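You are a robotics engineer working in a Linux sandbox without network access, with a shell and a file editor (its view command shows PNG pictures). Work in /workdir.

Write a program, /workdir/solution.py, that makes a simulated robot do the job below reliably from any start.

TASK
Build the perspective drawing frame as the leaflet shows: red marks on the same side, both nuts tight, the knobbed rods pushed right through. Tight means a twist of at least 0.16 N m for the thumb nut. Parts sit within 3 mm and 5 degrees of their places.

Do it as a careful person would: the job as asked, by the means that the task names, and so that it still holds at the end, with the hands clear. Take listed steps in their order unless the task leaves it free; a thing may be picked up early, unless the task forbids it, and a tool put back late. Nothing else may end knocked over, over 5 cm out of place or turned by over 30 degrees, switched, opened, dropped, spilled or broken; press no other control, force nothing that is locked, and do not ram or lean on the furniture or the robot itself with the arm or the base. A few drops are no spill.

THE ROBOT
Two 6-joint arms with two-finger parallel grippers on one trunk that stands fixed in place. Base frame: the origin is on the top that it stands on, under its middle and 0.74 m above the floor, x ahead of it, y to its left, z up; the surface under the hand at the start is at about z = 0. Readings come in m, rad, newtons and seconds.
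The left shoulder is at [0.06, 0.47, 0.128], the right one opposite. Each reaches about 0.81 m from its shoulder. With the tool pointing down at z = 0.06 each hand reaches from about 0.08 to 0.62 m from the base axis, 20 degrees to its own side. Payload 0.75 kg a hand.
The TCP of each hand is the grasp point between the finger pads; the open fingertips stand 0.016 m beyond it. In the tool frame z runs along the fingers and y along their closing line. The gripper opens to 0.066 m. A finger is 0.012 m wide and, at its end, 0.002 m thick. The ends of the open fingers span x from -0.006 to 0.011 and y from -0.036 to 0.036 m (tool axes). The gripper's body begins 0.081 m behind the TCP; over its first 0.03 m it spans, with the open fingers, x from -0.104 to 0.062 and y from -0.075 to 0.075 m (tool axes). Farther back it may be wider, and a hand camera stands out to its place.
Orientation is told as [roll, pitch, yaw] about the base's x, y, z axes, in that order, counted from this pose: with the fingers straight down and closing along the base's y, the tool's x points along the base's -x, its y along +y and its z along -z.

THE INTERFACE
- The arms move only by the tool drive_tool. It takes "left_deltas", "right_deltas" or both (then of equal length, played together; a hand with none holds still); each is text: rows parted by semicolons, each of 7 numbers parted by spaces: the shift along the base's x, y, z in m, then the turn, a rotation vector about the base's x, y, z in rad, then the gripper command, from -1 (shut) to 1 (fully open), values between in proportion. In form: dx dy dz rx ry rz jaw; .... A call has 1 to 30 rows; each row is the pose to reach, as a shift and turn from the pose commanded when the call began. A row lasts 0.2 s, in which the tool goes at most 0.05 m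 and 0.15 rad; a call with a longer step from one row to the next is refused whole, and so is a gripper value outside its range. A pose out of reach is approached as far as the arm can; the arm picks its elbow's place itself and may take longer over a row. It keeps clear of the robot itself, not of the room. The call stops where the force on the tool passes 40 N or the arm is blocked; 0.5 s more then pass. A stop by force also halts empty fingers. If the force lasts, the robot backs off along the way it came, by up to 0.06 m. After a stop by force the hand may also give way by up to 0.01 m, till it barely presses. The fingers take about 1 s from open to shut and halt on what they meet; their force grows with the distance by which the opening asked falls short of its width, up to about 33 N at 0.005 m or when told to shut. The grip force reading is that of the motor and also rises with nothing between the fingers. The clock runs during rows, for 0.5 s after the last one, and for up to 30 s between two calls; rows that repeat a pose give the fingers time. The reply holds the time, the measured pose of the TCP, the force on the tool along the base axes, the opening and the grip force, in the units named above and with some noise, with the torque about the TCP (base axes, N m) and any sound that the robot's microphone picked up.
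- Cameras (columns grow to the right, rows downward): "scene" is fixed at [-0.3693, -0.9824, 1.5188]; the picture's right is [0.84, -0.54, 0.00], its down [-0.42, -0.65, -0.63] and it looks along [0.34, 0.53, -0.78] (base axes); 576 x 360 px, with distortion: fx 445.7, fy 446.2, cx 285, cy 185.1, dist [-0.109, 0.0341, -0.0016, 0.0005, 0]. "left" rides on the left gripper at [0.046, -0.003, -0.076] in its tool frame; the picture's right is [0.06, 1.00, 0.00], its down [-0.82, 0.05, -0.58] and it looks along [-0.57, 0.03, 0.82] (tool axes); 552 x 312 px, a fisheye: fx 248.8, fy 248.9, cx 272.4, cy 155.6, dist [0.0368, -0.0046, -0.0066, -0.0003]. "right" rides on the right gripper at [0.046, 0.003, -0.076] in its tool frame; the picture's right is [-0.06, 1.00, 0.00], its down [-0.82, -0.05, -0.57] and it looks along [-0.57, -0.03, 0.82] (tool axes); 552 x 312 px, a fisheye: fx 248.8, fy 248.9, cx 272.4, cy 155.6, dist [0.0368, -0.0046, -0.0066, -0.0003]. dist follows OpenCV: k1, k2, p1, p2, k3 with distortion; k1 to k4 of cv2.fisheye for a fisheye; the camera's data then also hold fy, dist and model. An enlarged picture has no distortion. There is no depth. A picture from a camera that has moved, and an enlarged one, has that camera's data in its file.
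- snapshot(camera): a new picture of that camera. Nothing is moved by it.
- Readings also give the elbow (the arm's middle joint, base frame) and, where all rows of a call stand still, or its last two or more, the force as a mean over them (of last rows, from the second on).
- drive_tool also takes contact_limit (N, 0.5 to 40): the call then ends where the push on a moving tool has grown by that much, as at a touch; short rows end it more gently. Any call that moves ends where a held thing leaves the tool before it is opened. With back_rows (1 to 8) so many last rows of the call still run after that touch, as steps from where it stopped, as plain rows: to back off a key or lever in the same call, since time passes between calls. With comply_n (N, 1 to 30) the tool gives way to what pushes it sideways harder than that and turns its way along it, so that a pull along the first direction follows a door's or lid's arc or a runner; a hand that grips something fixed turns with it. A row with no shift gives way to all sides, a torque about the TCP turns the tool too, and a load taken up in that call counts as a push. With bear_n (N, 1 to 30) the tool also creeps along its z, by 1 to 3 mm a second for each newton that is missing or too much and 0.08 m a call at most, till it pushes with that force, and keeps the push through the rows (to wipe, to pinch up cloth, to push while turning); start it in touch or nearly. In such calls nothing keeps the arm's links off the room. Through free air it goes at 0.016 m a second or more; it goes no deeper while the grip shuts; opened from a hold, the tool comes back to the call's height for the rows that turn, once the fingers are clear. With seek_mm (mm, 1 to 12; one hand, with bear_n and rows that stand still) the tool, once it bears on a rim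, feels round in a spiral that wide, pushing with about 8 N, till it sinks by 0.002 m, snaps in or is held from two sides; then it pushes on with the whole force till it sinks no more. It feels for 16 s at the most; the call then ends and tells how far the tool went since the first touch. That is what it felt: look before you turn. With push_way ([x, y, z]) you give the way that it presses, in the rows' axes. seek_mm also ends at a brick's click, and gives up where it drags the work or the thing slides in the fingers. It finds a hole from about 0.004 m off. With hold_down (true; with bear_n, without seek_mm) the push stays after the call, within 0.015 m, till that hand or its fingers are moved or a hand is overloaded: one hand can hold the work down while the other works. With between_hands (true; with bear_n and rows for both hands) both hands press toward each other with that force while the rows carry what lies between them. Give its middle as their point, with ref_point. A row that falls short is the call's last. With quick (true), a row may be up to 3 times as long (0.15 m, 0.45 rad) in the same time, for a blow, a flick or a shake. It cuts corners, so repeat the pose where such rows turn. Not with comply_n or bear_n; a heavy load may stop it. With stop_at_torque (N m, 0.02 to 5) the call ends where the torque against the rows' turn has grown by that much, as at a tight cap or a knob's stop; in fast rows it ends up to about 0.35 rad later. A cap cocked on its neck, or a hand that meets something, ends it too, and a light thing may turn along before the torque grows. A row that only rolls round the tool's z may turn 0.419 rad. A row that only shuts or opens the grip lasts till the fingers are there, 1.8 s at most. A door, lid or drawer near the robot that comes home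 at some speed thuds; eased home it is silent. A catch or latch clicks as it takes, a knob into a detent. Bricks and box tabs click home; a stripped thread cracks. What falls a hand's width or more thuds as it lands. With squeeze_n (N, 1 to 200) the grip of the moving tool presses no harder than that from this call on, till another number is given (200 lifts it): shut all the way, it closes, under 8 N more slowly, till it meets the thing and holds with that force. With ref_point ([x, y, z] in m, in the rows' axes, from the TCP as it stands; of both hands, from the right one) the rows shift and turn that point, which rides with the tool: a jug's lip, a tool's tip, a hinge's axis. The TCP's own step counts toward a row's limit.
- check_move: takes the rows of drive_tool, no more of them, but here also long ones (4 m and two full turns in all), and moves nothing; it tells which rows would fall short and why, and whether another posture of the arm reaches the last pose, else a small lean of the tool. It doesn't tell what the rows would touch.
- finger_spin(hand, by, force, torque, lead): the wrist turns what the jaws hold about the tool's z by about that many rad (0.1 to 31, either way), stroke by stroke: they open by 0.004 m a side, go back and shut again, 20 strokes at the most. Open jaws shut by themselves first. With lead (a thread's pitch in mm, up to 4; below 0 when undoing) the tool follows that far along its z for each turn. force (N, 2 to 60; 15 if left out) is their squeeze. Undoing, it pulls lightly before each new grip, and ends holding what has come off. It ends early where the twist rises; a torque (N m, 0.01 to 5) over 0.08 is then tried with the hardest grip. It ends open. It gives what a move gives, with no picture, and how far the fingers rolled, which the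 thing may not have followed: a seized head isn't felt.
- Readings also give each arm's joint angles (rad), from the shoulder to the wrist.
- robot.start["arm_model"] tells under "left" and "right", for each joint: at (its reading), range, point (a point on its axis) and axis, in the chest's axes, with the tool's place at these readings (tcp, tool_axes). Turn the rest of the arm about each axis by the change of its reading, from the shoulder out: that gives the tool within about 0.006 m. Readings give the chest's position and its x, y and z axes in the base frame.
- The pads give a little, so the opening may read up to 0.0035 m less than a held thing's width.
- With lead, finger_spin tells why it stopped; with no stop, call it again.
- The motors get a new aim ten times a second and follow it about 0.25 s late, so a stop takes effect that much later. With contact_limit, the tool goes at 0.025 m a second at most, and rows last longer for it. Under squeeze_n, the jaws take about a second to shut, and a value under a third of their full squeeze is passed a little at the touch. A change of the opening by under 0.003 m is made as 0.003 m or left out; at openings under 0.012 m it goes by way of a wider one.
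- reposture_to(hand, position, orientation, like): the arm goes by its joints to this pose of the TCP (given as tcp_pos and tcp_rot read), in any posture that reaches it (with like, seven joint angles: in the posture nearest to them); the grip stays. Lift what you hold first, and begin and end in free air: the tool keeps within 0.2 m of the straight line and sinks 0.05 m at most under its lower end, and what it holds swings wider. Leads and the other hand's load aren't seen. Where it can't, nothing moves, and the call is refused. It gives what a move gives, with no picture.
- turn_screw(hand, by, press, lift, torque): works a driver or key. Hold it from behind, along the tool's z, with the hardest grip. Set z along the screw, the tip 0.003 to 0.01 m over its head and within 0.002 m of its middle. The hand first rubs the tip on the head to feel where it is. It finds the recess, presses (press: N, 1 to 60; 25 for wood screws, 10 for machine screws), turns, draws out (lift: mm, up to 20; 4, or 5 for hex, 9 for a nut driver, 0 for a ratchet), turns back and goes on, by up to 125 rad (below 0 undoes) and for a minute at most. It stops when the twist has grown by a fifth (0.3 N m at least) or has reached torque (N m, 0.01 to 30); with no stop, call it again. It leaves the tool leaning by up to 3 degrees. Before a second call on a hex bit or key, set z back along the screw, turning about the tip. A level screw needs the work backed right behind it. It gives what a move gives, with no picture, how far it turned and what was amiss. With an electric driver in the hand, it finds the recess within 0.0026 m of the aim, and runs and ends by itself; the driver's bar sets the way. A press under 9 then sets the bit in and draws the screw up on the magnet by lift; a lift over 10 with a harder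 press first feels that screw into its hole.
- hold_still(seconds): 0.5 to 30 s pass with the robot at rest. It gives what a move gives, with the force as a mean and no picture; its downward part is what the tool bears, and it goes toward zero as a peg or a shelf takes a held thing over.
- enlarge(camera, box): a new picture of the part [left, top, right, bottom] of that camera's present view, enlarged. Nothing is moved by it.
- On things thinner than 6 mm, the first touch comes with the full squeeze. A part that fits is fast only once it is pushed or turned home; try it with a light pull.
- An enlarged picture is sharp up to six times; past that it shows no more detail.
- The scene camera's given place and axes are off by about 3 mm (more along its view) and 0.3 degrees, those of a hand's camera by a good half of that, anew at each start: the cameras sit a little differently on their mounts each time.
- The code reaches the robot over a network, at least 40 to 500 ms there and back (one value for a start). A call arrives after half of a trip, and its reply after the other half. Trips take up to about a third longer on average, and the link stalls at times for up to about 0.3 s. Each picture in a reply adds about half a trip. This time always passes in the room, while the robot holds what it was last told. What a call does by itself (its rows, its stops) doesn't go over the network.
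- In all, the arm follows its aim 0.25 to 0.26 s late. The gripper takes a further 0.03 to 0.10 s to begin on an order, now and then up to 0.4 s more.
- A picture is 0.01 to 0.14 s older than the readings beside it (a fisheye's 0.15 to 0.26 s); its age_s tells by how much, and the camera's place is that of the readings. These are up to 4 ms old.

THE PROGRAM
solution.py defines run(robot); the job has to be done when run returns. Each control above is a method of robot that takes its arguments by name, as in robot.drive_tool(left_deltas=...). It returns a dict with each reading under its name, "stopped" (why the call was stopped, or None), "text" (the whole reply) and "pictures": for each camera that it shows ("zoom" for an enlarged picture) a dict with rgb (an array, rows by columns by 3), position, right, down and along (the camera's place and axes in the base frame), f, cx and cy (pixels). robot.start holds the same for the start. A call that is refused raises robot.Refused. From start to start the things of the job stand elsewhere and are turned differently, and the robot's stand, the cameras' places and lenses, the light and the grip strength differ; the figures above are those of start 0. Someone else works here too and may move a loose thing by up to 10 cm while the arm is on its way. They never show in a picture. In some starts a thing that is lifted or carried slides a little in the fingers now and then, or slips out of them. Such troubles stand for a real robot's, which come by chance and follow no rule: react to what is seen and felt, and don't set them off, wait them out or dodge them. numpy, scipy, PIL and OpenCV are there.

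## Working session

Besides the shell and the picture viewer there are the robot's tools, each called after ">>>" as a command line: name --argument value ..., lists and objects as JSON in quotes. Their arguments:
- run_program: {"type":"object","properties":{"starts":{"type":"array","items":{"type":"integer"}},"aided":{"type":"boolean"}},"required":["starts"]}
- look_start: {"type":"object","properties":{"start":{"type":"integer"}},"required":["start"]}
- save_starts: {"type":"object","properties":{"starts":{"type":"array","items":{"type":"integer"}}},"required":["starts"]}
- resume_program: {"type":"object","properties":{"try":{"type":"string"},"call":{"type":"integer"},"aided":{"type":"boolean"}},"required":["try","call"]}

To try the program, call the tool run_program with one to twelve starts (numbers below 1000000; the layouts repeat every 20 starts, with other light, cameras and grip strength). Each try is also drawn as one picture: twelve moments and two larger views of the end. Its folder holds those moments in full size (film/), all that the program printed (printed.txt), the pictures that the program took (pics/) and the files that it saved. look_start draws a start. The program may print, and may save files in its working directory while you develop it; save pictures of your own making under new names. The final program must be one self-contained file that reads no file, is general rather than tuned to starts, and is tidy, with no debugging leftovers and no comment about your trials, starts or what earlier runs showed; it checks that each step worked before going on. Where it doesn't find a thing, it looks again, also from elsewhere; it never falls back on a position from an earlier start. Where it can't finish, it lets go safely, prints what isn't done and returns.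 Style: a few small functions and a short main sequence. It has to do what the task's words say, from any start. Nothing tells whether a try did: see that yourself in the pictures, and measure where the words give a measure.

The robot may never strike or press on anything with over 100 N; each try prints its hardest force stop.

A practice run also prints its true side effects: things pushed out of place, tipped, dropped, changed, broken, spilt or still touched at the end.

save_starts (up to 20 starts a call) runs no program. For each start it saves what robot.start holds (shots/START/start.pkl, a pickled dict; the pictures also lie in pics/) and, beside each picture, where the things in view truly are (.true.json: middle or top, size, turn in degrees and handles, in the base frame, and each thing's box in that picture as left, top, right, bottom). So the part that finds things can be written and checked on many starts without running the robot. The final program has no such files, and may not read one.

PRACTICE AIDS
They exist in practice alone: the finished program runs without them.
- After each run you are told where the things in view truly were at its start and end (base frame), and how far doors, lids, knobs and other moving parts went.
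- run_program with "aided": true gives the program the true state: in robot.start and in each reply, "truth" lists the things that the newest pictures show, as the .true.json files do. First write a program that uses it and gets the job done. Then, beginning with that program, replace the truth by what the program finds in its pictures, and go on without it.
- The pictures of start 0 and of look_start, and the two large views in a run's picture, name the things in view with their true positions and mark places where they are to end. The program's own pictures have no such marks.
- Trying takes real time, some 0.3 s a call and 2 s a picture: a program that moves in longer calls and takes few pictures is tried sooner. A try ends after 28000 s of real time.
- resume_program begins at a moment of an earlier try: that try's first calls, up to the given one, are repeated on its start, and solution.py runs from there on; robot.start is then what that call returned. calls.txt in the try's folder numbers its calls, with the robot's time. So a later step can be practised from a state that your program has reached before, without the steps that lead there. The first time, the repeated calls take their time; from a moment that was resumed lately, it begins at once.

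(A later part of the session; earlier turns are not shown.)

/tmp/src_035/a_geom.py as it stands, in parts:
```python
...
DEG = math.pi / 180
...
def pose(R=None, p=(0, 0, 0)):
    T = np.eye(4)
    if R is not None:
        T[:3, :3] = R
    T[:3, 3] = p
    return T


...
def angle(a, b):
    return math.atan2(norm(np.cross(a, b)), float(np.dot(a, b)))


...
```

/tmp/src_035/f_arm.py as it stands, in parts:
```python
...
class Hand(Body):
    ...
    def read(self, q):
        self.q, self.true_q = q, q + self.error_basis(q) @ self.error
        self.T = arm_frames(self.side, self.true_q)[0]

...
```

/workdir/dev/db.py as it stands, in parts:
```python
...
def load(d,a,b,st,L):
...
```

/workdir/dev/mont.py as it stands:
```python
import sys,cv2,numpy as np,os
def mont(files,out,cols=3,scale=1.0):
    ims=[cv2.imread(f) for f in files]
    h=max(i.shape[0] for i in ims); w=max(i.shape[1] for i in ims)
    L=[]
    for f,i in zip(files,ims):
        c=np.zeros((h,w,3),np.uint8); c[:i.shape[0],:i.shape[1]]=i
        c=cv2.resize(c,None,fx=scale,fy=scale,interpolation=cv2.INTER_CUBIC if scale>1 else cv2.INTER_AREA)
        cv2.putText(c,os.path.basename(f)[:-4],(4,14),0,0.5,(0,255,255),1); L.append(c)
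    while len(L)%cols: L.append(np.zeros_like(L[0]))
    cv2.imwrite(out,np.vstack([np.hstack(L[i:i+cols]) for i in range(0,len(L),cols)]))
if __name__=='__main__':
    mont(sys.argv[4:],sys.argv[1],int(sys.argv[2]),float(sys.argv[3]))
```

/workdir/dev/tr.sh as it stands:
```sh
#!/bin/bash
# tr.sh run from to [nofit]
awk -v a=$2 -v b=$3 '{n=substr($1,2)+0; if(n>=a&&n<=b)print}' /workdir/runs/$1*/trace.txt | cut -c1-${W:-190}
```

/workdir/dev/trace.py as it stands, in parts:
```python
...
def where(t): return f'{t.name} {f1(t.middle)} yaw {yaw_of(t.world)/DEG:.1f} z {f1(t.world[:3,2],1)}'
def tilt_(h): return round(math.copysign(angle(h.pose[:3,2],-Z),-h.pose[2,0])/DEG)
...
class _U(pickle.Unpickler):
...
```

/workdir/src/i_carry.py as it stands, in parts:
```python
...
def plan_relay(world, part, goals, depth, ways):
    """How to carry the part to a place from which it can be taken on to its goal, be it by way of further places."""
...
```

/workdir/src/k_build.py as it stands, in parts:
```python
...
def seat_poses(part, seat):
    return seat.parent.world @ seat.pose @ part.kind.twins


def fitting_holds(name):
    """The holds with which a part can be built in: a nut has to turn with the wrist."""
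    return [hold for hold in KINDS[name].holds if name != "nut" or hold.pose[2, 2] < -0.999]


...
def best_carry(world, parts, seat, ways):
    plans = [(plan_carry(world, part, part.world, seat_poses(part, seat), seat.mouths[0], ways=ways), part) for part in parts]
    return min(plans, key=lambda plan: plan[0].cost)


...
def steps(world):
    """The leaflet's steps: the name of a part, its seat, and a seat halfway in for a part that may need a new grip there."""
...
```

>>> run_program --starts '[360,361,362,363,364,365,366,367]' --aided true

```text
start 360: the program ran to its end; ended at 632 s after 184 calls; force stops 0; side effects: df upright1 is still touched; picture: runs/038_start360/film.png
truly, at the start (base frame, m): weighted base board middle [0.271, -0.028, 0.019], turned 1.0 degrees; drilled upright middle [0.37, 0.285, 0.09], turned -91.0 degrees; drilled upright middle [0.369, 0.22, 0.09], turned -91.0 degrees; plain grid rod middle [0.298, 0.289, 0.085], turned -91.0 degrees; plain grid rod middle [0.297, 0.244, 0.085], turned -91.0 degrees; plain grid rod middle [0.296, 0.199, 0.085], turned -91.0 degrees; sight post middle [0.213, 0.323, 0.031], turned -69.0 degrees; peep sight middle [0.297, 0.151, 0.043], turned -91.0 degrees; knobbed grid rod middle [0.34, -0.387, 0.02], turned 170.0 degrees; knobbed grid rod middle [0.389, -0.395, 0.02], turned 170.0 degrees; head rail middle [0.145, -0.246, 0.008], turned 132.0 degrees; thumb nut middle [0.443, -0.135, 0.009], turned 166.0 degrees; thumb nut middle [0.472, -0.278, 0.009], turned -139.0 degrees; drilled stand middle [0.334, 0.215, 0.015], turned -91.0 degrees; notched rest middle [0.365, -0.388, 0.012], turned -99.0 degrees; leaflet middle [0.622, -0.15, 0.133], turned -95.0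 degrees
truly, at the end (base frame, m): weighted base board middle [0.305, 0.046, 0.019], turned -68.0 degrees; drilled upright middle [0.399, -0.015, 0.097], turned -68.0 degrees; drilled upright middle [0.338, 0.178, 0.113], turned -68.0 degrees; plain grid rod middle [0.283, 0.377, 0.085], turned -81.0 degrees; plain grid rod middle [0.291, 0.333, 0.085], turned -81.0 degrees; plain grid rod middle [0.298, 0.289, 0.085], turned -81.0 degrees; sight post middle [0.213, 0.323, 0.031], turned -69.0 degrees; peep sight middle [0.308, 0.243, 0.043], turned -81.0 degrees; knobbed grid rod middle [0.34, -0.387, 0.02], turned 170.0 degrees; knobbed grid rod middle [0.389, -0.395, 0.02], turned 170.0 degrees; head rail middle [0.145, -0.246, 0.008], turned 132.0 degrees; thumb nut middle [0.443, -0.135, 0.009], turned 166.0 degrees; thumb nut middle [0.472, -0.278, 0.009], turned -139.0 degrees; drilled stand middle [0.333, 0.313, 0.015], turned -81.0 degrees; notched rest middle [0.365, -0.388, 0.012], turned -99.0 degrees; leaflet middle [0.622, -0.15, 0.133], turned -95.0 degrees
Not done: the upright or its seat cannot be seen
The hand is not clear: the upright or its seat cannot be seen

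start 361: the simulator could not run this start; take another

start 362: the program ran to its end; ended at 2463 s after 927 calls; force stops 0; side effects: none; picture: runs/038_start362/film.png
truly, at the start (base frame, m): weighted base board middle [0.334, -0.016, 0.019], turned -81.0 degrees; drilled upright middle [0.275, 0.359, 0.09], turned -57.0 degrees; drilled upright middle [0.31, 0.305, 0.09], turned -57.0 degrees; plain grid rod middle [0.213, 0.322, 0.085], turned -57.0 degrees; plain grid rod middle [0.237, 0.285, 0.085], turned -57.0 degrees; plain grid rod middle [0.262, 0.247, 0.085], turned -57.0 degrees; sight post middle [0.508, 0.033, 0.031], turned 1.0 degrees; peep sight middle [0.29, 0.208, 0.043], turned -57.0 degrees; knobbed grid rod middle [0.334, -0.307, 0.02], turned -171.0 degrees; knobbed grid rod middle [0.384, -0.299, 0.02], turned -171.0 degrees; head rail middle [0.118, -0.235, 0.008], turned 95.0 degrees; thumb nut middle [0.468, -0.188, 0.009], turned 154.0 degrees; thumb nut middle [0.505, -0.277, 0.009], turned 102.0 degrees; notched rest middle [0.359, -0.3, 0.012], turned -81.0 degrees; drilled stand middle [0.284, 0.282, 0.015], turned -57.0 degrees; leaflet middle [0.643, -0.002, 0.133], turned -91.0 degrees
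truly, at the end (base frame, m): weighted base board middle [0.218, 0.007, 0.019], turned -101.0 degrees; drilled upright middle [0.264, -0.095, 0.097], turned -103.0 degrees; drilled upright middle [0.3, 0.084, 0.097], turned -103.0 degrees; plain grid rod middle [0.284, -0.047, 0.092], turned -102.0 degrees; plain grid rod middle [0.292, -0.008, 0.092], turned -34.0 degrees; plain grid rod middle [0.299, 0.031, 0.092], turned -102.0 degrees; sight post middle [0.145, 0.022, 0.042], turned -101.0 degrees; peep sight middle [0.145, 0.022, 0.085], turned -101.0 degrees; knobbed grid rod middle [0.281, -0.011, 0.076], turned 169.0 degrees; knobbed grid rod middle [0.281, -0.011, 0.116], turned 169.0 degrees; head rail middle [0.286, -0.007, 0.165], turned -101.0 degrees; thumb nut middle [0.3, 0.084, 0.181], turned -121.0 degrees; thumb nut middle [0.264, -0.095, 0.181], turned 139.0 degrees; drilled stand middle [0.283, 0.283, 0.015], turned -56.0 degrees; notched rest middle [0.358, -0.3, 0.012], turned -81.0 degrees

start 363: the program ran to its end; ended at 2208 s after 920 calls; force stops 0; side effects: none; picture: runs/038_start363/film.png
truly, at the start (base frame, m): weighted base board middle [0.384, 0.043, 0.019], turned 177.0 degrees; drilled upright middle [0.252, 0.345, 0.09], turned -90.0 degrees; drilled upright middle [0.252, 0.28, 0.09], turned -90.0 degrees; plain grid rod middle [0.18, 0.348, 0.085], turned -90.0 degrees; plain grid rod middle [0.18, 0.303, 0.085], turned -90.0 degrees; plain grid rod middle [0.18, 0.258, 0.085], turned -90.0 degrees; sight post middle [0.47, 0.186, 0.031], turned 11.0 degrees; peep sight middle [0.183, 0.21, 0.043], turned -90.0 degrees; knobbed grid rod middle [0.315, -0.229, 0.02], turned -177.0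 degrees; knobbed grid rod middle [0.365, -0.225, 0.02], turned -177.0 degrees; head rail middle [0.178, -0.237, 0.008], turned -140.0 degrees; thumb nut middle [0.427, -0.106, 0.009], turned 26.0 degrees; thumb nut middle [0.542, -0.184, 0.009], turned -160.0 degrees; notched rest middle [0.339, -0.224, 0.012], turned -86.0 degrees; drilled stand middle [0.217, 0.275, 0.015], turned -90.0 degrees; leaflet middle [0.645, 0.146, 0.133], turned -91.0 degrees
truly, at the end (base frame, m): weighted base board middle [0.202, 0.031, 0.019], turned -92.0 degrees; drilled upright middle [0.264, -0.062, 0.097], turned -93.0 degrees; drilled upright middle [0.271, 0.12, 0.097], turned -95.0 degrees; plain grid rod middle [0.276, -0.011, 0.092], turned -180.0 degrees; plain grid rod middle [0.279, 0.069, 0.092], turned -2.0 degrees; plain grid rod middle [0.277, 0.029, 0.092], turned -93.0 degrees; sight post middle [0.127, 0.034, 0.042], turned 88.0 degrees; peep sight middle [0.127, 0.034, 0.085], turned -92.0 degrees; knobbed grid rod middle [0.267, 0.024, 0.076], turned 178.0 degrees; knobbed grid rod middle [0.267, 0.024, 0.116], turned 178.0 degrees; head rail middle [0.271, 0.028, 0.165], turned -92.0 degrees; thumb nut middle [0.264, -0.062, 0.181], turned -132.0 degrees; thumb nut middle [0.271, 0.12, 0.181], turned -121.0 degrees; drilled stand middle [0.215, 0.277, 0.015], turned -90.0 degrees; notched rest middle [0.339, -0.224, 0.012], turned -87.0 degrees

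start 364: the program ran to its end; ended at 2872 s after 1295 calls; force stops 0; side effects: none; picture: runs/038_start364/film.png
truly, at the start (base frame, m): weighted base board middle [0.226, 0.078, 0.019], turned -28.0 degrees; drilled upright middle [0.293, 0.442, 0.09], turned -55.0 degrees; drilled upright middle [0.33, 0.389, 0.09], turned -55.0 degrees; plain grid rod middle [0.232, 0.403, 0.085], turned -55.0 degrees; plain grid rod middle [0.258, 0.366, 0.085], turned -55.0 degrees; plain grid rod middle [0.283, 0.329, 0.085], turned -55.0 degrees; sight post middle [0.444, 0.126, 0.031], turned -110.0 degrees; peep sight middle [0.312, 0.291, 0.043], turned -55.0 degrees; knobbed grid rod middle [0.31, -0.225, 0.02], turned 175.0 degrees; knobbed grid rod middle [0.36, -0.229, 0.02], turned 175.0 degrees; head rail middle [0.186, -0.225, 0.008], turned -108.0 degrees; thumb nut middle [0.454, -0.097, 0.009], turned -21.0 degrees; thumb nut middle [0.519, -0.143, 0.009], turned -116.0 degrees; drilled stand middle [0.304, 0.365, 0.015], turned -55.0 degrees; notched rest middle [0.335, -0.224, 0.012], turned -95.0 degrees; leaflet middle [0.586, 0.153, 0.133], turned -89.0 degrees
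truly, at the end (base frame, m): weighted base board middle [0.218, 0.028, 0.019], turned -81.0 degrees; drilled upright middle [0.296, -0.052, 0.097], turned -82.0 degrees; drilled upright middle [0.268, 0.127, 0.097], turned -82.0 degrees; plain grid rod middle [0.298, -0.001, 0.092], turned -81.0 degrees; plain grid rod middle [0.292, 0.039, 0.092], turned -15.0 degrees; plain grid rod middle [0.286, 0.079, 0.092], turned 11.0 degrees; sight post middle [0.452, 0.028, 0.008], turned -147.0 degrees; peep sight middle [0.312, 0.291, 0.043], turned -55.0 degrees; knobbed grid rod middle [0.283, 0.033, 0.116], turned -171.0 degrees; knobbed grid rod middle [0.283, 0.033, 0.076], turned -171.0 degrees; head rail middle [0.286, 0.038, 0.165], turned -81.0 degrees; thumb nut middle [0.296, -0.052, 0.182], turned 6.0 degrees; thumb nut middle [0.268, 0.127, 0.182], turned 170.0 degrees; drilled stand middle [0.304, 0.364, 0.015], turned -55.0 degrees; notched rest middle [0.344, -0.343, 0.012], turned -94.0 degrees
Not done: no way is found to bring a post to its seat

start 365: the program ran to its end; ended at 1315 s after 435 calls; force stops 0; side effects: none; picture: runs/038_start365/film.png
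truly, at the start (base frame, m): weighted base board middle [0.342, 0.003, 0.019], turned -91.0 degrees; drilled upright middle [0.354, 0.362, 0.09], turned -98.0 degrees; drilled upright middle [0.345, 0.297, 0.09], turned -98.0 degrees; plain grid rod middle [0.283, 0.375, 0.085], turned -98.0 degrees; plain grid rod middle [0.277, 0.33, 0.085], turned -98.0 degrees; plain grid rod middle [0.271, 0.286, 0.085], turned -98.0 degrees; sight post middle [0.212, 0.254, 0.031], turned 94.0 degrees; peep sight middle [0.266, 0.238, 0.043], turned -98.0 degrees; knobbed grid rod middle [0.325, -0.323, 0.02], turned 171.0 degrees; knobbed grid rod middle [0.375, -0.33, 0.02], turned 171.0 degrees; head rail middle [0.169, -0.274, 0.008], turned -75.0 degrees; thumb nut middle [0.372, -0.174, 0.009], turned 70.0 degrees; thumb nut middle [0.456, -0.153, 0.009], turned 141.0 degrees; drilled stand middle [0.31, 0.297, 0.015], turned -98.0 degrees; notched rest middle [0.35, -0.323, 0.012], turned -98.0 degrees; leaflet middle [0.656, 0.006, 0.133], turned -90.0 degrees
truly, at the end (base frame, m): weighted base board middle [0.215, 0.023, 0.019], turned -88.0 degrees; drilled upright middle [0.284, -0.066, 0.097], turned 91.0 degrees; drilled upright middle [0.277, 0.116, 0.097], turned -88.0 degrees; plain grid rod middle [0.294, -0.012, 0.092], turned 141.0 degrees; plain grid rod middle [0.288, 0.024, 0.092], turned -66.0 degrees; plain grid rod middle [0.292, 0.068, 0.092], turned -89.0 degrees; sight post middle [0.212, 0.254, 0.031], turned 94.0 degrees; peep sight middle [0.266, 0.238, 0.043], turned -98.0 degrees; knobbed grid rod middle [0.325, -0.323, 0.02], turned 171.0 degrees; knobbed grid rod middle [0.375, -0.33, 0.02], turned 171.0 degrees; head rail middle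 [0.197, -0.055, 0.033], turned -84.0 degrees; thumb nut middle [0.372, -0.174, 0.009], turned 70.0 degrees; thumb nut middle [0.456, -0.153, 0.009], turned 141.0 degrees; drilled stand middle [0.309, 0.297, 0.015], turned -98.0 degrees; notched rest middle [0.35, -0.323, 0.012], turned -98.0 degrees
Not done: the rail is not where it was

start 366: the program ran to its end; ended at 1183 s after 363 calls; force stops 0; side effects: none; picture: runs/038_start366/film.png
truly, at the start (base frame, m): weighted base board middle [0.361, -0.023, 0.019], turned -89.0 degrees; drilled upright middle [0.412, 0.36, 0.09], turned -82.0 degrees; drilled upright middle [0.422, 0.295, 0.09], turned -82.0 degrees; plain grid rod middle [0.341, 0.352, 0.085], turned -82.0 degrees; plain grid rod middle [0.347, 0.308, 0.085], turned -82.0 degrees; plain grid rod middle [0.353, 0.263, 0.085], turned -82.0 degrees; sight post middle [0.183, -0.083, 0.031], turned 15.0 degrees; peep sight middle [0.362, 0.216, 0.043], turned -82.0 degrees; knobbed grid rod middle [0.362, -0.316, 0.02], turned -173.0 degrees; knobbed grid rod middle [0.411, -0.309, 0.02], turned -173.0 degrees; head rail middle [0.099, -0.204, 0.008], turned -69.0 degrees; thumb nut middle [0.499, -0.174, 0.009], turned -58.0 degrees; thumb nut middle [0.533, -0.322, 0.009], turned 93.0 degrees; notched rest middle [0.386, -0.31, 0.012], turned -82.0 degrees; drilled stand middle [0.388, 0.285, 0.015], turned -82.0 degrees; leaflet middle [0.64, -0.068, 0.133], turned -88.0 degrees
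truly, at the end (base frame, m): weighted base board middle [0.224, 0.021, 0.019], turned -89.0 degrees; drilled upright middle [0.29, -0.069, 0.097], turned -89.0 degrees; drilled upright middle [0.288, 0.113, 0.097], turned -89.0 degrees; plain grid rod middle [0.358, 0.068, 0.027], turned 107.0 degrees; plain grid rod middle [0.299, 0.019, 0.092], turned 177.0 degrees; plain grid rod middle [0.302, -0.021, 0.092], turned 23.0 degrees; sight post middle [0.167, -0.151, 0.031], turned 89.0 degrees; peep sight middle [0.362, 0.216, 0.043], turned -82.0 degrees; knobbed grid rod middle [0.362, -0.316, 0.02], turned -173.0 degrees; knobbed grid rod middle [0.411, -0.309, 0.02], turned -173.0 degrees; head rail middle [0.099, -0.204, 0.008], turned -69.0 degrees; thumb nut middle [0.499, -0.174, 0.009], turned -58.0 degrees; thumb nut middle [0.533, -0.322, 0.009], turned 93.0 degrees; notched rest middle [0.386, -0.31, 0.012], turned -82.0 degrees; drilled stand middle [0.387, 0.285, 0.015], turned -82.0 degrees
Not done: no way is found to bring a rod to its seat

start 367: the program ran to its end; ended at 881 s after 287 calls; force stops 0; side effects: none; picture: runs/038_start367/film.png
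truly, at the start (base frame, m): weighted base board middle [0.247, 0.069, 0.019], turned -13.0 degrees; drilled upright middle [0.474, 0.381, 0.09], turned -104.0 degrees; drilled upright middle [0.459, 0.318, 0.09], turned -104.0 degrees; plain grid rod middle [0.405, 0.401, 0.085], turned -104.0 degrees; plain grid rod middle [0.394, 0.357, 0.085], turned -104.0 degrees; plain grid rod middle [0.383, 0.314, 0.085], turned -104.0 degrees; sight post middle [0.258, 0.476, 0.031], turned -58.0 degrees; peep sight middle [0.374, 0.267, 0.043], turned -104.0 degrees; knobbed grid rod middle [0.339, -0.227, 0.02], turned -156.0 degrees; knobbed grid rod middle [0.385, -0.206, 0.02], turned -156.0 degrees; head rail middle [0.146, -0.204, 0.008], turned 105.0 degrees; thumb nut middle [0.46, -0.041, 0.009], turned 31.0 degrees; thumb nut middle [0.476, -0.103, 0.009], turned 148.0 degrees; drilled stand middle [0.423, 0.321, 0.015], turned -104.0 degrees; notched rest middle [0.361, -0.214, 0.012], turned -65.0 degrees; leaflet middle [0.652, 0.062, 0.133], turned -89.0 degrees
truly, at the end (base frame, m): weighted base board middle [0.22, 0.043, 0.019], turned -90.0 degrees; drilled upright middle [0.677, 0.315, 0.013], turned -87.0 degrees; drilled upright middle [0.284, -0.049, 0.097], turned -90.0 degrees; plain grid rod middle [0.404, 0.401, 0.085], turned -104.0 degrees; plain grid rod middle [0.393, 0.358, 0.085], turned -104.0 degrees; plain grid rod middle [0.383, 0.314, 0.085], turned -104.0 degrees; sight post middle [0.258, 0.476, 0.031], turned -58.0 degrees; peep sight middle [0.374, 0.267, 0.043], turned -104.0 degrees; knobbed grid rod middle [0.339, -0.227, 0.02], turned -156.0 degrees; knobbed grid rod middle [0.385, -0.206, 0.02], turned -156.0 degrees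; head rail middle [0.146, -0.204, 0.008], turned 105.0 degrees; drilled stand middle [0.423, 0.322, 0.015], turned -104.0 degrees; notched rest middle [0.361, -0.214, 0.012], turned -65.0 degrees
Not done: no way is found to bring a upright to its seat
```

```bash
cd /workdir; for d in runs/038*; do echo "== $d"; grep "DROP\|TROUBLE\|found\|finds\|GONE\|fetch [a-z]\|put_down\|recover\|Error" $d/trace.txt 2>/dev/null | awk '/TO DROP/{print;next} /DROP/{f=1;n=0} f&&n<9{k=$1; if(k!=l||$0!~/TROUBLE/){print;n++}; l=k}' | cut -c1-165; done
```

```text
== runs/038_start360
[0 0s] TO DROP [np.str_('upright'), np.str_('rod'), np.str_('rail')]
[156 586s] DROP upright (302.7 39.6 141.6)
[159 590s] TROUBLE in install the left arm was stopped: the held thing was dropped (dev)
[159 590s] recover keep=True
[164 596s] TROUBLE in install the upright or its seat cannot be seen
[164 596s] recover keep=False
[168 603s] TROUBLE in recover the upright or its seat cannot be seen
[168 603s] recover keep=True
[172 611s] TROUBLE in install the upright or its seat cannot be seen
[172 611s] recover keep=False
== runs/038_start361
[0 0s] TO DROP [np.str_('nut'), np.str_('peep sight'), np.str_('upright')]
[78 262s] DROP upright (369.0 208.5 175.5)
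[81 265s] TROUBLE in install the left arm was stopped: the held thing was dropped (dev)
[81 265s] recover keep=True
[100 334s] stays -> upright GONE
[100 334s]    found upright [(220, '(384.4 277.5 13.0)'), (8, '(380.5 277.7 12.5)'), (98, '(406.3 395.7 11.8)'), (37, '(371.9 264.7 59.3)')]
[100 334s] finds -> upright (394.8 326.5 11.9) yaw 23.4 z (0.2 1.0 0.0)
[114 404s]    found upright [(223, '(385.2 276.4 14.8)'), (122, '(406.2 394.7 12.0)')]
[114 404s] finds -> upright (393.1 326.4 11.0) yaw -33.7 z (0.2 1.0 -0.0)
[115 426s] fetch upright (270.2 298.8 80.3) yaw -106.0 z (0.0 0.0 1.0) by left tilt 16 w 26 cost 0.5 cpu 155
[394 1104s] DROP nut (337.9 -91.1 243.9)
[397 1108s] TROUBLE in put_down the right arm was stopped: the held thing was dropped (dev)
[397 1108s] recover keep=True
[418 1184s] stays -> nut GONE
[418 1184s]    found nut [(10, '(331.9 10.1 -2.3)'), (43, '(331.4 9.8 18.0)')]
[421 1226s] finds -> nut (332.2 10.3 5.6) yaw 137.9 z (0.0 0.0 -1.0)
[438 1290s]    found nut [(24, '(330.8 9.3 15.7)')]
[441 1333s] finds -> nut (331.9 8.3 7.8) yaw 42.3 z (0.0 -0.0 -1.0)
[442 1335s] fetch nut (331.9 8.3 7.8) yaw 42.3 z (0.0 -0.0 -1.0) by left tilt -135 w 24 cost 14.2 cpu 1895
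== runs/038_start362
[0 0s] TO DROP [np.str_('nut'), np.str_('rail'), np.str_('upright')]
[126 422s] DROP upright (300.0 82.7 139.7)
[131 429s] TROUBLE in install the held thing was dropped (dev)
[131 429s] recover keep=True
[140 442s] fetch rod (212.6 325.5 85.0) yaw -56.6 z (-0.0 0.0 1.0) by left tilt 16 w 5 cost 0.5 cpu 133
[163 500s] fetch rod (236.9 287.8 85.0) yaw -56.4 z (-0.0 0.0 1.0) by left tilt 8 w 5 cost 0.1 cpu 138
[189 564s] fetch rod (262.0 250.1 85.0) yaw -56.6 z (-0.0 0.0 1.0) by left tilt 0 w 5 cost 0.0 cpu 142
[212 618s] fetch rail (116.7 -237.4 8.0) yaw 95.6 z (0.0 0.0 1.0) by right tilt 0 w 34 cost 2.5 cpu 147
[216 633s] TROUBLE in fetch the rail is not where it was
[216 633s] recover keep=True
[274 836s] DROP rail (171.7 -218.6 204.2)
[277 840s] TROUBLE in install the right arm was stopped: the held thing was dropped (dev)
[277 840s] recover keep=False
[300 916s] fetch rail (184.5 -231.8 6.4) yaw 101.3 z (-0.0 0.0 1.0) by right tilt 0 w 34 cost 2.9 cpu 196
[308 936s] TROUBLE in install the right arm was stopped: stopped in row 8 (right hand): the held thing left the tool; the commanded pose is now the measured one
[308 936s] recover keep=True
[327 1000s] fetch rail (183.5 -234.5 7.5) yaw 102.5 z (-0.0 -0.0 1.0) by right tilt 0 w 34 cost 2.4 cpu 201
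[360 1082s] fetch nut (467.4 -188.2 8.9) yaw -26.8 z (-0.0 -0.0 1.0) by right tilt 0 w 24 cost 2.1 cpu 208
[368 1107s] DROP nut (416.7 -144.8 106.0)
[371 1111s] TROUBLE in install the right arm was stopped: the held thing was dropped (dev)
[371 1111s] recover keep=True
[389 1171s] stays -> nut GONE
[389 1171s]    found nut [(46, '(415.8 -144.6 0.5)'), (2, '(416.2 -144.7 17.6)'), (-6, '(422.7 -158.8 6.4)')]
[393 1216s] finds -> nut (415.8 -145.0 6.7) yaw 0.5 z (-0.0 -0.0 1.0)
[411 1281s]    found nut [(48, '(415.2 -144.6 0.4)')]
[415 1326s] finds -> nut (415.4 -145.4 8.1) yaw 26.3 z (-0.0 -0.0 1.0)
[416 1329s] fetch nut (504.1 -278.5 8.9) yaw 27.2 z (-0.0 -0.0 1.0) by right tilt 0 w 24 cost 2.1 cpu 292
== runs/038_start363
[0 0s] TO DROP [np.str_('rod'), np.str_('post'), np.str_('upright')]
[178 533s] DROP upright (255.2 270.6 120.5)
[181 536s] TROUBLE in install the left arm was stopped: the held thing was dropped (dev)
[181 536s] recover keep=True
[196 560s] fetch rod (184.9 305.8 85.0) yaw -89.5 z (0.0 0.0 1.0) by left tilt 8 w 5 cost 0.1 cpu 161
[204 580s] DROP rod (262.3 278.4 171.3)
[207 583s] TROUBLE in install the left arm was stopped: the held thing was dropped (dev)
[207 583s] recover keep=True
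[221 620s] stays -> rod GONE
[221 620s]    found rod [(-20, '(197.2 564.2 3.3)'), (12, '(126.3 363.1 34.7)'), (-19, '(186.9 416.0 -1.0)'), (2, '(258.3 279.2 37.4)'), (-19, '(182.6 368.6 40.6)'),
[223 643s] finds -> rod (178.7 352.2 95.4) yaw -3.4 z (-0.0 -0.0 1.0)
[234 677s]    found rod [(6, '(265.1 274.5 39.1)'), (10, '(125.9 366.6 37.5)')]
[236 696s] finds -> rod (193.3 321.2 34.0) yaw 152.8 z (0.8 -0.6 -0.0)
[237 698s] fetch rod (182.1 352.1 85.0) yaw -89.6 z (0.0 0.0 1.0) by left tilt 8 w 5 cost 0.1 cpu 200
[795 1804s] DROP post (365.1 14.2 193.5)
[798 1808s] TROUBLE in install the left arm was stopped: the held thing was dropped (dev)
[798 1808s] recover keep=True
[815 1866s] stays -> post GONE
[815 1866s]    found post [(55, '(318.5 77.2 11.8)'), (18, '(350.2 112.2 9.7)'), (-14, '(339.6 85.4 45.2)')]
[818 1901s] finds -> post (329.0 92.5 8.4) yaw 137.3 z (0.7 0.7 -0.0)
[837 1972s]    found post [(51, '(321.0 77.9 7.8)'), (14, '(318.3 80.5 14.2)'), (-15, '(323.3 66.6 46.5)'), (24, '(352.0 113.1 9.2)')]
[840 2002s] finds -> post (329.2 90.0 6.8) yaw 136.6 z (0.7 0.7 -0.0)
[841 2004s] fetch post (329.2 90.0 6.8) yaw 136.6 z (0.7 0.7 -0.0) by left tilt 45 w 22 cost 8.2 cpu 340
== runs/038_start364
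[0 0s] TO DROP [np.str_('upright'), np.str_('knobbed rod'), np.str_('post')]
[85 255s] DROP upright (403.9 263.5 252.3)
[88 258s] TROUBLE in install the left arm was stopped: the held thing was dropped (dev)
[88 258s] recover keep=True
[103 302s] stays -> upright GONE
[103 302s]    found upright [(188, '(404.9 265.1 27.2)')]
[103 302s] finds -> upright (406.6 263.6 75.1) yaw 117.1 z (-0.0 0.0 1.0)
[115 361s]    found upright [(118, '(403.3 264.4 26.9)')]
[115 361s] finds -> upright (405.5 263.3 76.9) yaw 116.8 z (-0.0 0.0 1.0)
[116 374s] fetch upright (405.5 263.3 76.9) yaw 116.8 z (-0.0 0.0 1.0) by left tilt 16 w 26 cost 0.5 cpu 143
[668 1503s] DROP knobbed rod (323.9 -232.3 118.3)
[671 1506s] TROUBLE in install the held thing was dropped (dev)
[671 1506s] recover keep=True
[691 1566s] fetch knobbed rod (319.9 -250.3 23.8) yaw -92.6 z (-0.0 -1.0 0.0) by right tilt -45 w 15 cost 2.1 cpu 263
[693 1572s] TROUBLE in fetch the knobbed rod is not where it was
[693 1572s] recover keep=False
[722 1634s] fetch knobbed rod (321.4 -263.2 29.6) yaw -92.9 z (-0.1 -1.0 0.0) by right tilt -45 w 15 cost 2.1 cpu 276
[877 1849s] TROUBLE in install the knobbed rod does not go into its seat
[877 1849s] recover keep=True
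[1131 2317s] DROP post (430.6 59.7 177.9)
[1134 2320s] TROUBLE in install the left arm was stopped: the held thing was dropped (dev)
[1134 2320s] recover keep=True
[1153 2386s] stays -> post GONE
[1153 2386s]    found post [(17, '(435.2 29.0 38.2)'), (3, '(428.5 66.6 44.9)'), (87, '(446.0 43.9 9.4)'), (46, '(454.2 58.8 43.9)'), (-4, '(428.3 23.9 54.1)'), (20,
[1153 2386s] finds -> post (455.1 31.3 6.1) yaw 33.4 z (0.5 -0.8 0.0)
[1176 2485s]    found post [(96, '(449.8 47.3 10.3)'), (10, '(456.5 55.3 45.0)'), (40, '(447.9 45.1 11.4)'), (32, '(473.4 2.9 10.3)'), (40, '(433.3 32.5 42.5)'), (20
[1176 2485s] finds -> post (455.5 31.2 8.2) yaw 33.1 z (0.5 -0.8 0.0)
[1177 2502s] TROUBLE in install no way is found to bring a post to its seat
== runs/038_start365
[0 0s] TO DROP [np.str_('nut'), np.str_('rail'), np.str_('upright')]
[72 248s] DROP upright (354.9 405.9 263.1)
[75 252s] TROUBLE in install the left arm was stopped: the held thing was dropped (dev)
[75 252s] recover keep=True
[89 291s] stays -> upright GONE
[89 291s]    found upright [(171, '(353.5 408.6 25.6)')]
[89 291s] finds -> upright (355.1 408.2 73.7) yaw 81.8 z (-0.0 -0.0 1.0)
[106 378s]    found upright [(134, '(353.3 409.0 25.3)')]
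[106 378s] finds -> upright (355.3 408.2 74.6) yaw 81.8 z (0.0 -0.0 1.0)
[107 397s] fetch upright (355.3 408.2 74.6) yaw 81.8 z (0.0 -0.0 1.0) by left tilt 16 w 26 cost 0.5 cpu 144
[227 686s] DROP rail (254.5 -64.1 382.2)
[230 690s] TROUBLE in install the right arm was stopped: the held thing was dropped (dev)
[230 690s] recover keep=True
[254 781s] stays -> rail GONE
[254 781s]    found rail [(194, '(197.0 -50.2 26.6)'), (200, '(197.4 -51.5 25.2)'), (197, '(196.1 -49.2 25.5)'), (89, '(196.6 -47.5 26.4)'), (91, '(197.1 -50.2 26.7)
[254 781s] finds -> rail (196.6 -49.9 35.0) yaw 97.4 z (-0.0 -0.0 1.0)
[272 867s]    found rail [(162, '(197.1 -51.7 25.4)'), (156, '(196.6 -50.2 25.9)'), (164, '(196.2 -47.7 26.0)'), (168, '(196.9 -48.8 27.0)'), (163, '(197.1 -50.5 28.
[272 867s] finds -> rail (196.5 -49.3 35.3) yaw 97.3 z (-0.0 -0.0 1.0)
[273 879s] fetch rail (196.5 -49.3 35.3) yaw 97.3 z (-0.0 -0.0 1.0) by right tilt -24 w 34 cost 2.0 cpu 198
== runs/038_start366
[0 0s] TO DROP [np.str_('peep sight'), np.str_('nut'), np.str_('rod')]
[133 406s] DROP rod (333.2 19.9 154.4)
[136 410s] TROUBLE in install the left arm was stopped: the held thing was dropped (dev)
[136 410s] recover keep=True
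[152 470s] stays -> rod GONE
[152 470s]    found rod [(49, '(426.4 32.2 1.5)'), (43, '(431.5 32.5 -7.2)'), (51, '(424.8 36.1 3.9)'), (30, '(401.5 16.4 42.9)'), (33, '(302.0 119.0 0.9)'), (48, '(
[156 501s] finds -> rod (361.2 65.6 20.5) yaw 148.9 z (-0.8 0.4 0.3)
[173 563s]    found rod [(56, '(425.1 33.1 3.3)'), (73, '(426.7 35.0 2.7)'), (47, '(402.3 24.2 39.7)'), (25, '(424.9 25.0 40.0)'), (56, '(413.3 36.7 36.7)'), (46, '(
[173 563s] finds -> rod (356.4 65.6 15.4) yaw 158.3 z (-0.8 0.4 0.3)
[174 580s] fetch rod (354.9 266.5 85.0) yaw -81.8 z (0.0 -0.0 1.0) by left tilt 8 w 5 cost 0.2 cpu 164
== runs/038_start367
[0 0s] TO DROP [np.str_('post'), np.str_('upright'), np.str_('knobbed rod')]
[88 245s] DROP upright (554.3 326.9 193.4)
[91 248s] TROUBLE in install the left arm was stopped: the held thing was dropped (dev)
[91 248s] recover keep=True
[107 306s] stays -> upright GONE
[107 306s]    found upright [(157, '(617.4 320.1 12.7)'), (87, '(734.7 326.6 16.8)'), (143, '(605.3 320.5 40.8)'), (49, '(619.6 314.9 7.0)'), (148, '(614.0 324.3 28.
[107 306s] finds -> upright (666.1 323.2 11.3) yaw 93.3 z (1.0 0.1 0.0)
[118 360s]    found upright [(104, '(615.1 317.9 16.9)'), (94, '(613.0 318.3 37.7)'), (92, '(609.9 318.3 30.2)'), (36, '(617.7 308.9 1.4)'), (59, '(734.8 324.8 19.1)
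[118 360s] finds -> upright (665.9 320.1 19.8) yaw 93.0 z (1.0 0.1 0.0)
[119 371s] fetch upright (456.2 323.3 80.3) yaw -103.3 z (0.0 -0.0 1.0) by left tilt 8 w 26 cost 0.5 cpu 142
```

```bash
cd /workdir; for s in 360 361 364 365 366 367; do echo $s $(ls runs/038_start$s/ | grep "state\|log.pkl" | sed 's/state//;s/.b64//' | tr '\n' ' '); done; tail -5 runs/038_start361/trace.txt | cut -c1-200; W=150 dev/tr.sh 038_start365 273 282; W=150 dev/tr.sh 038_start360 155 164
```

```text
360 log.pkl 0042 0123 0147 0160 0168 0176
361 0040 0070 0115 0138 0183 0206 0228 0250 0278 0385 0442
364 log.pkl 0039 0076 0116 0139 0161 0183 0207 0229 0278 0308 0454 0590 0660 0691 0722 0878 0996 1122 1177 1207 1236 1265 1294
365 log.pkl 0039 0064 0107 0130 0152 0174 0196 0218 0273 0308 0351 0394 0428
366 log.pkl 0043 0082 0104 0125 0174 0196 0218 0246 0275 0304 0333 0362
367 log.pkl 0039 0080 0119 0142 0170 0199 0228 0257 0286
[441 1333s]    fit@435 nut 0.82x44 moved (0.2 -0.1 0.0)(0.4 -0.3 0.0) 
[441 1333s]    fit@438 nut 0.89x44 moved (-0.1 0.2 -0.3)(-0.2 -0.1 0.0) 
[441 1333s] finds -> nut (331.9 8.3 7.8) yaw 42.3 z (0.0 -0.0 -1.0)
[442 1335s] install ===== nut
[442 1335s] fetch nut (331.9 8.3 7.8) yaw 42.3 z (0.0 -0.0 -1.0) by left tilt -135 w 24 cost 14.2 cpu 1895
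[273 879s] install ===== rail
[273 879s] fetch rail (196.5 -49.3 35.3) yaw 97.3 z (-0.0 -0.0 1.0) by right tilt -24 w 34 cost 2.0 cpu 198
[275 889s]    r n32 to (193.0 -27.3 98.6) miss (-1.0 1.3 0.5)(-0.3 -0.1 -0.0) F(0.2 0.6 2.0) op 51.6 sag(1 1 0 -5 2 -5) 
[276 889s]    fit@276 rail 0.73x266 moved (0.1 2.7 1.5)(0.5 -0.1 0.3) 
[277 892s]    r n8 to (194.6 -34.4 80.1) miss (-1.6 -0.5 -0.6)(-0.2 0.0 0.5) F(2.2 8.4 -0.7) op 51.6 sag(-0 0 -0 -7 2 1) 
[278 895s]    r n9 to (194.6 -34.4 80.1) miss (-0.3 -1.2 -0.2)(0.3 -0.1 -0.1) F(1.0 4.6 -0.5) op 51.6 sag(-0 -0 -0 -5 1 0) 
[279 895s]    fit@279 rail 0.57x286 moved (-0.0 -2.3 -0.3)(-0.0 -0.0 0.0) REJECTED
[279 895s]    fit@279 rail 0.57x286 moved (0.3 -4.7 -0.3)(-0.1 0.0 -0.0) REJECTED
[279 895s] TROUBLE in fetch the rail is not where it was
[279 895s] TROUBLE in install the rail is not where it was
[279 895s] recover keep=False
[280 898s]    l n2 to (198.0 420.8 290.0) miss (-0.7 0.1 0.8)(0.0 0.1 0.2) F(0.0 2.6 -3.5) op 65.9 sag(-0 1 -0 0 -2 0) 
[281 902s]    r n16 to (133.9 -231.1 290.0) miss (1.0 -0.2 0.4)(-0.0 -0.1 -0.1) F(0.4 1.6 -1.2) op 51.6 sag(0 -1 -0 -6 2 -1) 
[282 907s]    r n22 to (200.0 -420.0 290.0) miss (-1.3 0.0 1.5)(0.5 -0.3 0.1) F(1.7 1.8 3.6) op 51.6 sag(-1 -1 1 2 -3 1) 
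[155 582s]    l n7 to (374.2 213.8 167.8) miss (-1.2 1.2 -3.3)(0.1 0.0 0.1) F(0.4 0.3 -3.1) op 25.6 sag(-1 1 -2 3 2 3) 
[156 586s] DROP upright (302.7 39.6 141.6)
[159 590s]    resume l (-0.1 0.4 -0.1)(0.1 0.1 0.1)  
[159 590s]    l n14 to (302.9 39.7 188.9) miss (0.1 -0.3 0.1)(0.2 -0.0 -0.1) F(-2.2 2.9 -1.9) op 4.3 sag(0 0 0 0 0 0) the held thing was dropped (dev)
[159 590s] TROUBLE in install the left arm was stopped: the held thing was dropped (dev)
[159 590s] recover keep=True
[160 591s] install ===== upright
[161 592s]    l n2 to (302.9 39.7 188.9) miss (-0.2 0.2 -0.0)(0.2 -0.0 -0.1) F(4.0 -6.6 2.9) op 4.2 sag(0 0 0 0 0 0) 
[162 592s]    fit@162 board 0.88x176 moved (-0.0 -0.1 -0.2)(0.0 0.0 0.1) 
[162 592s]    fit@162 upright 0.64x11 moved (-0.1 0.0 -0.0)(0.0 -0.0 0.0) 
[162 592s]    fit@162 upright 0.53x168 moved (-0.1 0.2 0.3)(1.9 -2.0 0.1) REJECTED
[162 592s]    fit@162 upright 0.52x150 moved (0.0 0.7 -13.7)(-2.3 0.2 0.3) REJECTED
[162 592s]    fit@162 upright 0.37x148 moved (-1.0 -8.1 -21.4)(-12.0 2.1 -0.9) REJECTED
[162 592s]    fit@162 upright 0.34x128 moved (1.5 0.5 0.6)(-0.1 -0.7 0.4) REJECTED
[162 592s]    fit@162 upright 0.44x174 moved (-5.5 -12.1 -15.4)(-7.5 6.8 1.1) REJECTED
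[162 592s]    fit@162 upright 0.31x54 moved (-3.1 -13.7 -13.8)(-6.9 1.5 0.0) REJECTED
[162 592s] look -> False off (-0.6 -0.1 54.2)(0.0 0.2 -0.2)
[162 592s] back_out (-0.6 -0.1 54.2)
[163 595s]    l n1 to (302.7 39.9 189.0) miss (0.1 0.4 0.0)(-0.0 -0.0 0.0) F(1.2 -2.3 2.0) op 4.3 push 
[164 596s]    l n2 to (302.8 40.3 189.1) miss (-0.3 0.6 0.1)(0.2 0.0 -0.0) F(0.4 -1.8 -0.1) op 4.3 push 
[164 596s] TROUBLE in install the upright or its seat cannot be seen
[164 596s] recover keep=False
```

```bash
cd /workdir; cat src/b_kin.py | sed -n 1,75p; cat dev/ov.sh
```

```text
# ---------------------------------------------------------------- the arms' geometry

DOWN = np.diag([-1.0, 1.0, -1.0])
SIDE = {"left": -1, "right": 1}
UPPER_ARM, ELBOW_BEND, FOREARM, HAND_LENGTH = 0.30594, 0.19740, 0.300, 0.1997
JOINT_LOW = np.array([-1.2, -1.4, 0.4, -2.6, 0.1, -3.054])
JOINT_HIGH = np.array([2.2, 1.222, 2.9, 2.6, 2.199, 3.054])
LENS = np.array([0.046, 0.0, -0.076])


def shoulder(side):
    return np.array([0.06, -0.47 * SIDE[side], 0.128])


def arm_frames(side, q):
    """Tool pose, and a point and the axis of each joint, for six joint angles."""
    s = SIDE[side]
    R1 = rot(Z * s * q[0])
    elbow = shoulder(side) + R1 @ rot(Y * (q[1] + ELBOW_BEND)) @ Z * UPPER_ARM
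    R3 = R1 @ rot(Y * (q[1] + q[2]))
    wrist = elbow + R3[:, 2] * FOREARM
    R4 = R3 @ rot(Z * s * q[3])
    R6 = R4 @ rot(Y * q[4]) @ rot(Z * s * q[5])
    points = np.array([shoulder(side), shoulder(side), elbow, wrist, wrist, wrist])
    axes = np.array([Z * s, R1[:, 1], R1[:, 1], R3[:, 2] * s, R4[:, 1], R6[:, 2] * s])
    return pose(R6, wrist + R6[:, 2] * HAND_LENGTH), points, axes


def jacobian(side, q):
    T, points, axes = arm_frames(side, q)
    return np.vstack([np.cross(axes, T[:3, 3] - points).T, axes.T])


def joint_angles(side, T):
    """Joint angles (..., 6) for tool poses (..., 4, 4), with the wrist bent downward; out of reach, the arm is straight."""
    s = SIDE[side]
    w = T[..., :3, 3] - T[..., :3, 2] * HAND_LENGTH - shoulder(side)
    heading, far = np.arctan2(w[..., 1], w[..., 0]), np.linalg.norm(w, axis=-1)
    lift = np.arccos(np.clip((UPPER_ARM ** 2 + far ** 2 - FOREARM ** 2) / (2 * UPPER_ARM * far), -1, 1))
    fold = np.arccos(np.clip((far ** 2 - UPPER_ARM ** 2 - FOREARM ** 2) / (2 * UPPER_ARM * FOREARM), -1, 1))
    upper = np.arccos(w[..., 2] / far) - lift
    ch, sh, cf, sf = np.cos(heading), np.sin(heading), np.cos(upper + fold), np.sin(upper + fold)
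    back = np.stack([ch * cf, sh * cf, -sf, -sh, ch, 0 * ch, ch * sf, sh * sf, cf], -1)
    M = back.reshape(*ch.shape, 3, 3) @ T[..., :3, :3]
    roll, spin = np.arctan2(M[..., 1, 2], M[..., 0, 2]), np.arctan2(M[..., 2, 1], -M[..., 2, 0])
    pitch = np.arccos(np.clip(M[..., 2, 2], -1, 1))
    return np.stack([s * heading, upper - ELBOW_BEND, fold + ELBOW_BEND, s * roll, pitch, s * spin], -1)


def leeway(q):
    """How far each joint is from its limits, and the wrist from standing right over the shoulder."""
    out = UPPER_ARM * np.sin(q[..., 1:2] + ELBOW_BEND) + FOREARM * np.sin(q[..., 1:2] + q[..., 2:3])
    return np.concatenate([np.minimum(q - JOINT_LOW, JOINT_HIGH - q), 5 * (out - 0.06)], -1)


def within_limits(q, margin):
    return leeway(q).min(-1) > margin


def read_pose(reply, side):
    return pose(Rotation.from_euler("xyz", reply[side + "_tcp_rot"]).as_matrix() @ DOWN, reply[side + "_tcp_pos"])


def read_joints(reply, side):
    """The six joint readings, refined by the reading of the tool's pose."""
    q = np.delete(np.array(reply[side + "_joint angles"], float), 2)
    trust = np.array([4, 4, 4, 0.4, 0.4, 0.4])
    J = jacobian(side, q) * trust[:, None]
    return q + np.linalg.solve(J.T @ J + np.eye(6), J.T @ (trust * gap(arm_frames(side, q)[0], read_pose(reply, side))))
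#!/bin/bash
# ov.sh run cols scale calls...  (nearest overlay at or after each call)
d=$(ls -d /workdir/runs/$1* | head -1); c=$2; s=$3; shift 3; F=()
for n in "$@"; do f=$(ls $d/o*.jpg | awk -F/ -v n=$n '{k=substr($NF,2,4)+0; if(k>=n){print; exit}}'); [ -n "$f" ] && F+=($f); done
python3 /workdir/dev/mont.py /workdir/v/a.png $c $s "${F[@]}"
```

```bash
cd /workdir; dev/ov.sh 038_start365 2 0.8 276 279
```

```text
(no output)
```

View /workdir/v/a.png

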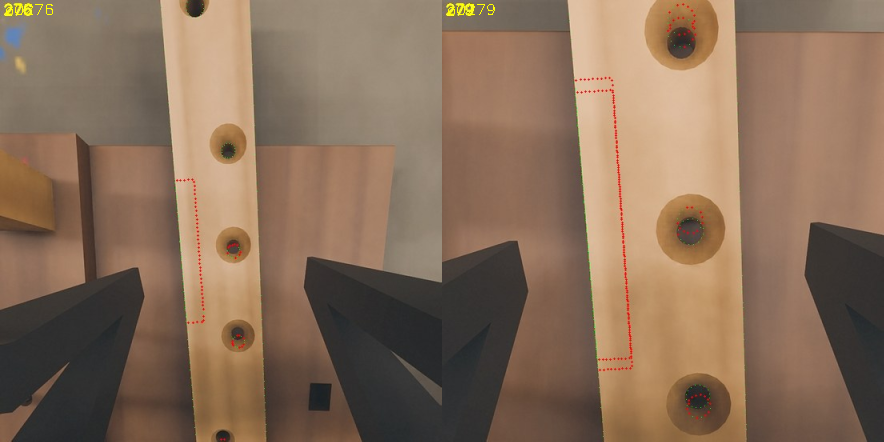

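```bash
cd /workdir; cat > dev/pb.py <<'EOF'
"""plan bench from dumped states: pb.py run:state:name ..."""
import sys,os,glob,types,time,pickle,io,zlib,base64,numpy as np,cv2
os.makedirs(f'/tmp/pb{os.getpid()}',exist_ok=True); os.chdir(f'/tmp/pb{os.getpid()}')
exec(compile(''.join(open(f).read() for f in sorted(glob.glob('/workdir/src/[a-y]_*.py'))+['/workdir/dev/log.py','/workdir/dev/trace.py']),'sol','exec'))
def note(*a): pass
START=pickle.load(open('/workdir/shots/0/start.pkl','rb'))
def state(run,n):
    d=glob.glob(f'/workdir/runs/{run}*')[0]; ST['L']=types.SimpleNamespace(start=START,log=[],last=START)
    return _U(io.BytesIO(zlib.decompress(base64.b64decode(open(f'{d}/state{int(n):04d}.b64').read())))).load()[0]
def chain(w,part,seats):
    out=[]; t0=time.time(); ways=fitting_holds(part.name)
    for k in range(4):
        c=next((c for c in (best_carry(w,[part],seat,ways)[0] for seat in seats) if c.arm),None)
        if c: out.append(f'SEAT {c.arm.side[0]}{tilt_(c.hold)}/{c.cost:.0f}'); break
        r=plan_relay(w,part,seat_poses(part,seats[0]),seats[0].mouths[0],ways)
        if not r.carry: out.append('NO WAY'); break
        out.append(f"{r.carry.arm.side[0]}{tilt_(r.carry.hold)}/{r.cost:.0f}>{'stand' if r.parent else 't%.0f@%.0f,%.0f,%.0f'%(angle(r.pose[:3,2],Z)/DEG,*r.pose[:3,3]*1e3)}"); part.parent,part.T=r.parent,r.pose
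    return ' '.join(out)+f' {time.time()-t0:.0f}s'
def next_seats(w): return list(steps(w))[sum(t.built for t in w.things)]
if __name__=='__main__' and ':' in ''.join(sys.argv):
  for a in sys.argv[1:]:
    w=state(*a.split(':')); name,*seats=next_seats(w); part=w.in_work
    print(a,where(part),chain(w,part,seats),flush=True)
EOF
cat > /tmp/prof.py <<'EOF'
exec(open('/workdir/dev/pb.py').read())
import cProfile,pstats,signal
w=state('038_start361',442); name,*seats=next_seats(w); part=w.in_work
def h(*a): raise KeyboardInterrupt
signal.signal(signal.SIGALRM,h); signal.alarm(60); p=cProfile.Profile()
try: p.runcall(chain,w,part,seats)
except KeyboardInterrupt: pass
pstats.Stats(p).sort_stats('cumtime').print_stats(16)
EOF
cd dev; OMP_NUM_THREADS=1 python3 /tmp/prof.py | cut -c1-130 | tail -22
```

```text
   Ordered by: cumulative time
   List reduced from 228 to 16 due to restriction <16>

   ncalls  tottime  percall  cumtime  percall filename:lineno(function)
        1    0.000    0.000   60.000   60.000 <string>:10(chain)
        1    0.150    0.150   59.928   59.928 sol:1530(plan_relay)
      262    0.317    0.001   58.739    0.224 sol:1464(plan_carry)
     9684    0.162    0.000   39.638    0.004 sol:1445(station_cost)
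    37555    0.379    0.000   33.799    0.001 sol:1116(clearance)
    41044    0.119    0.000   27.551    0.001 sol:284(apart)
   131771    9.890    0.000   24.641    0.000 sol:275(distance)
      786    0.041    0.000   14.958    0.019 sol:1094(merged)
    12575    2.724    0.000   14.888    0.001 sol:185(add)
  1265190   13.732    0.000   13.732    0.000 {method 'reduce' of 'numpy.ufunc' objects}
      523    0.002    0.000    9.915    0.019 sol:1113(__init__)
   239116    0.138    0.000    7.987    0.000 {method 'all' of 'numpy.ndarray' objects}
     3233    0.030    0.000    7.781    0.002 sol:1478(taking)
   841861    7.560    0.000    7.729    0.000 sol:62(apply)
```

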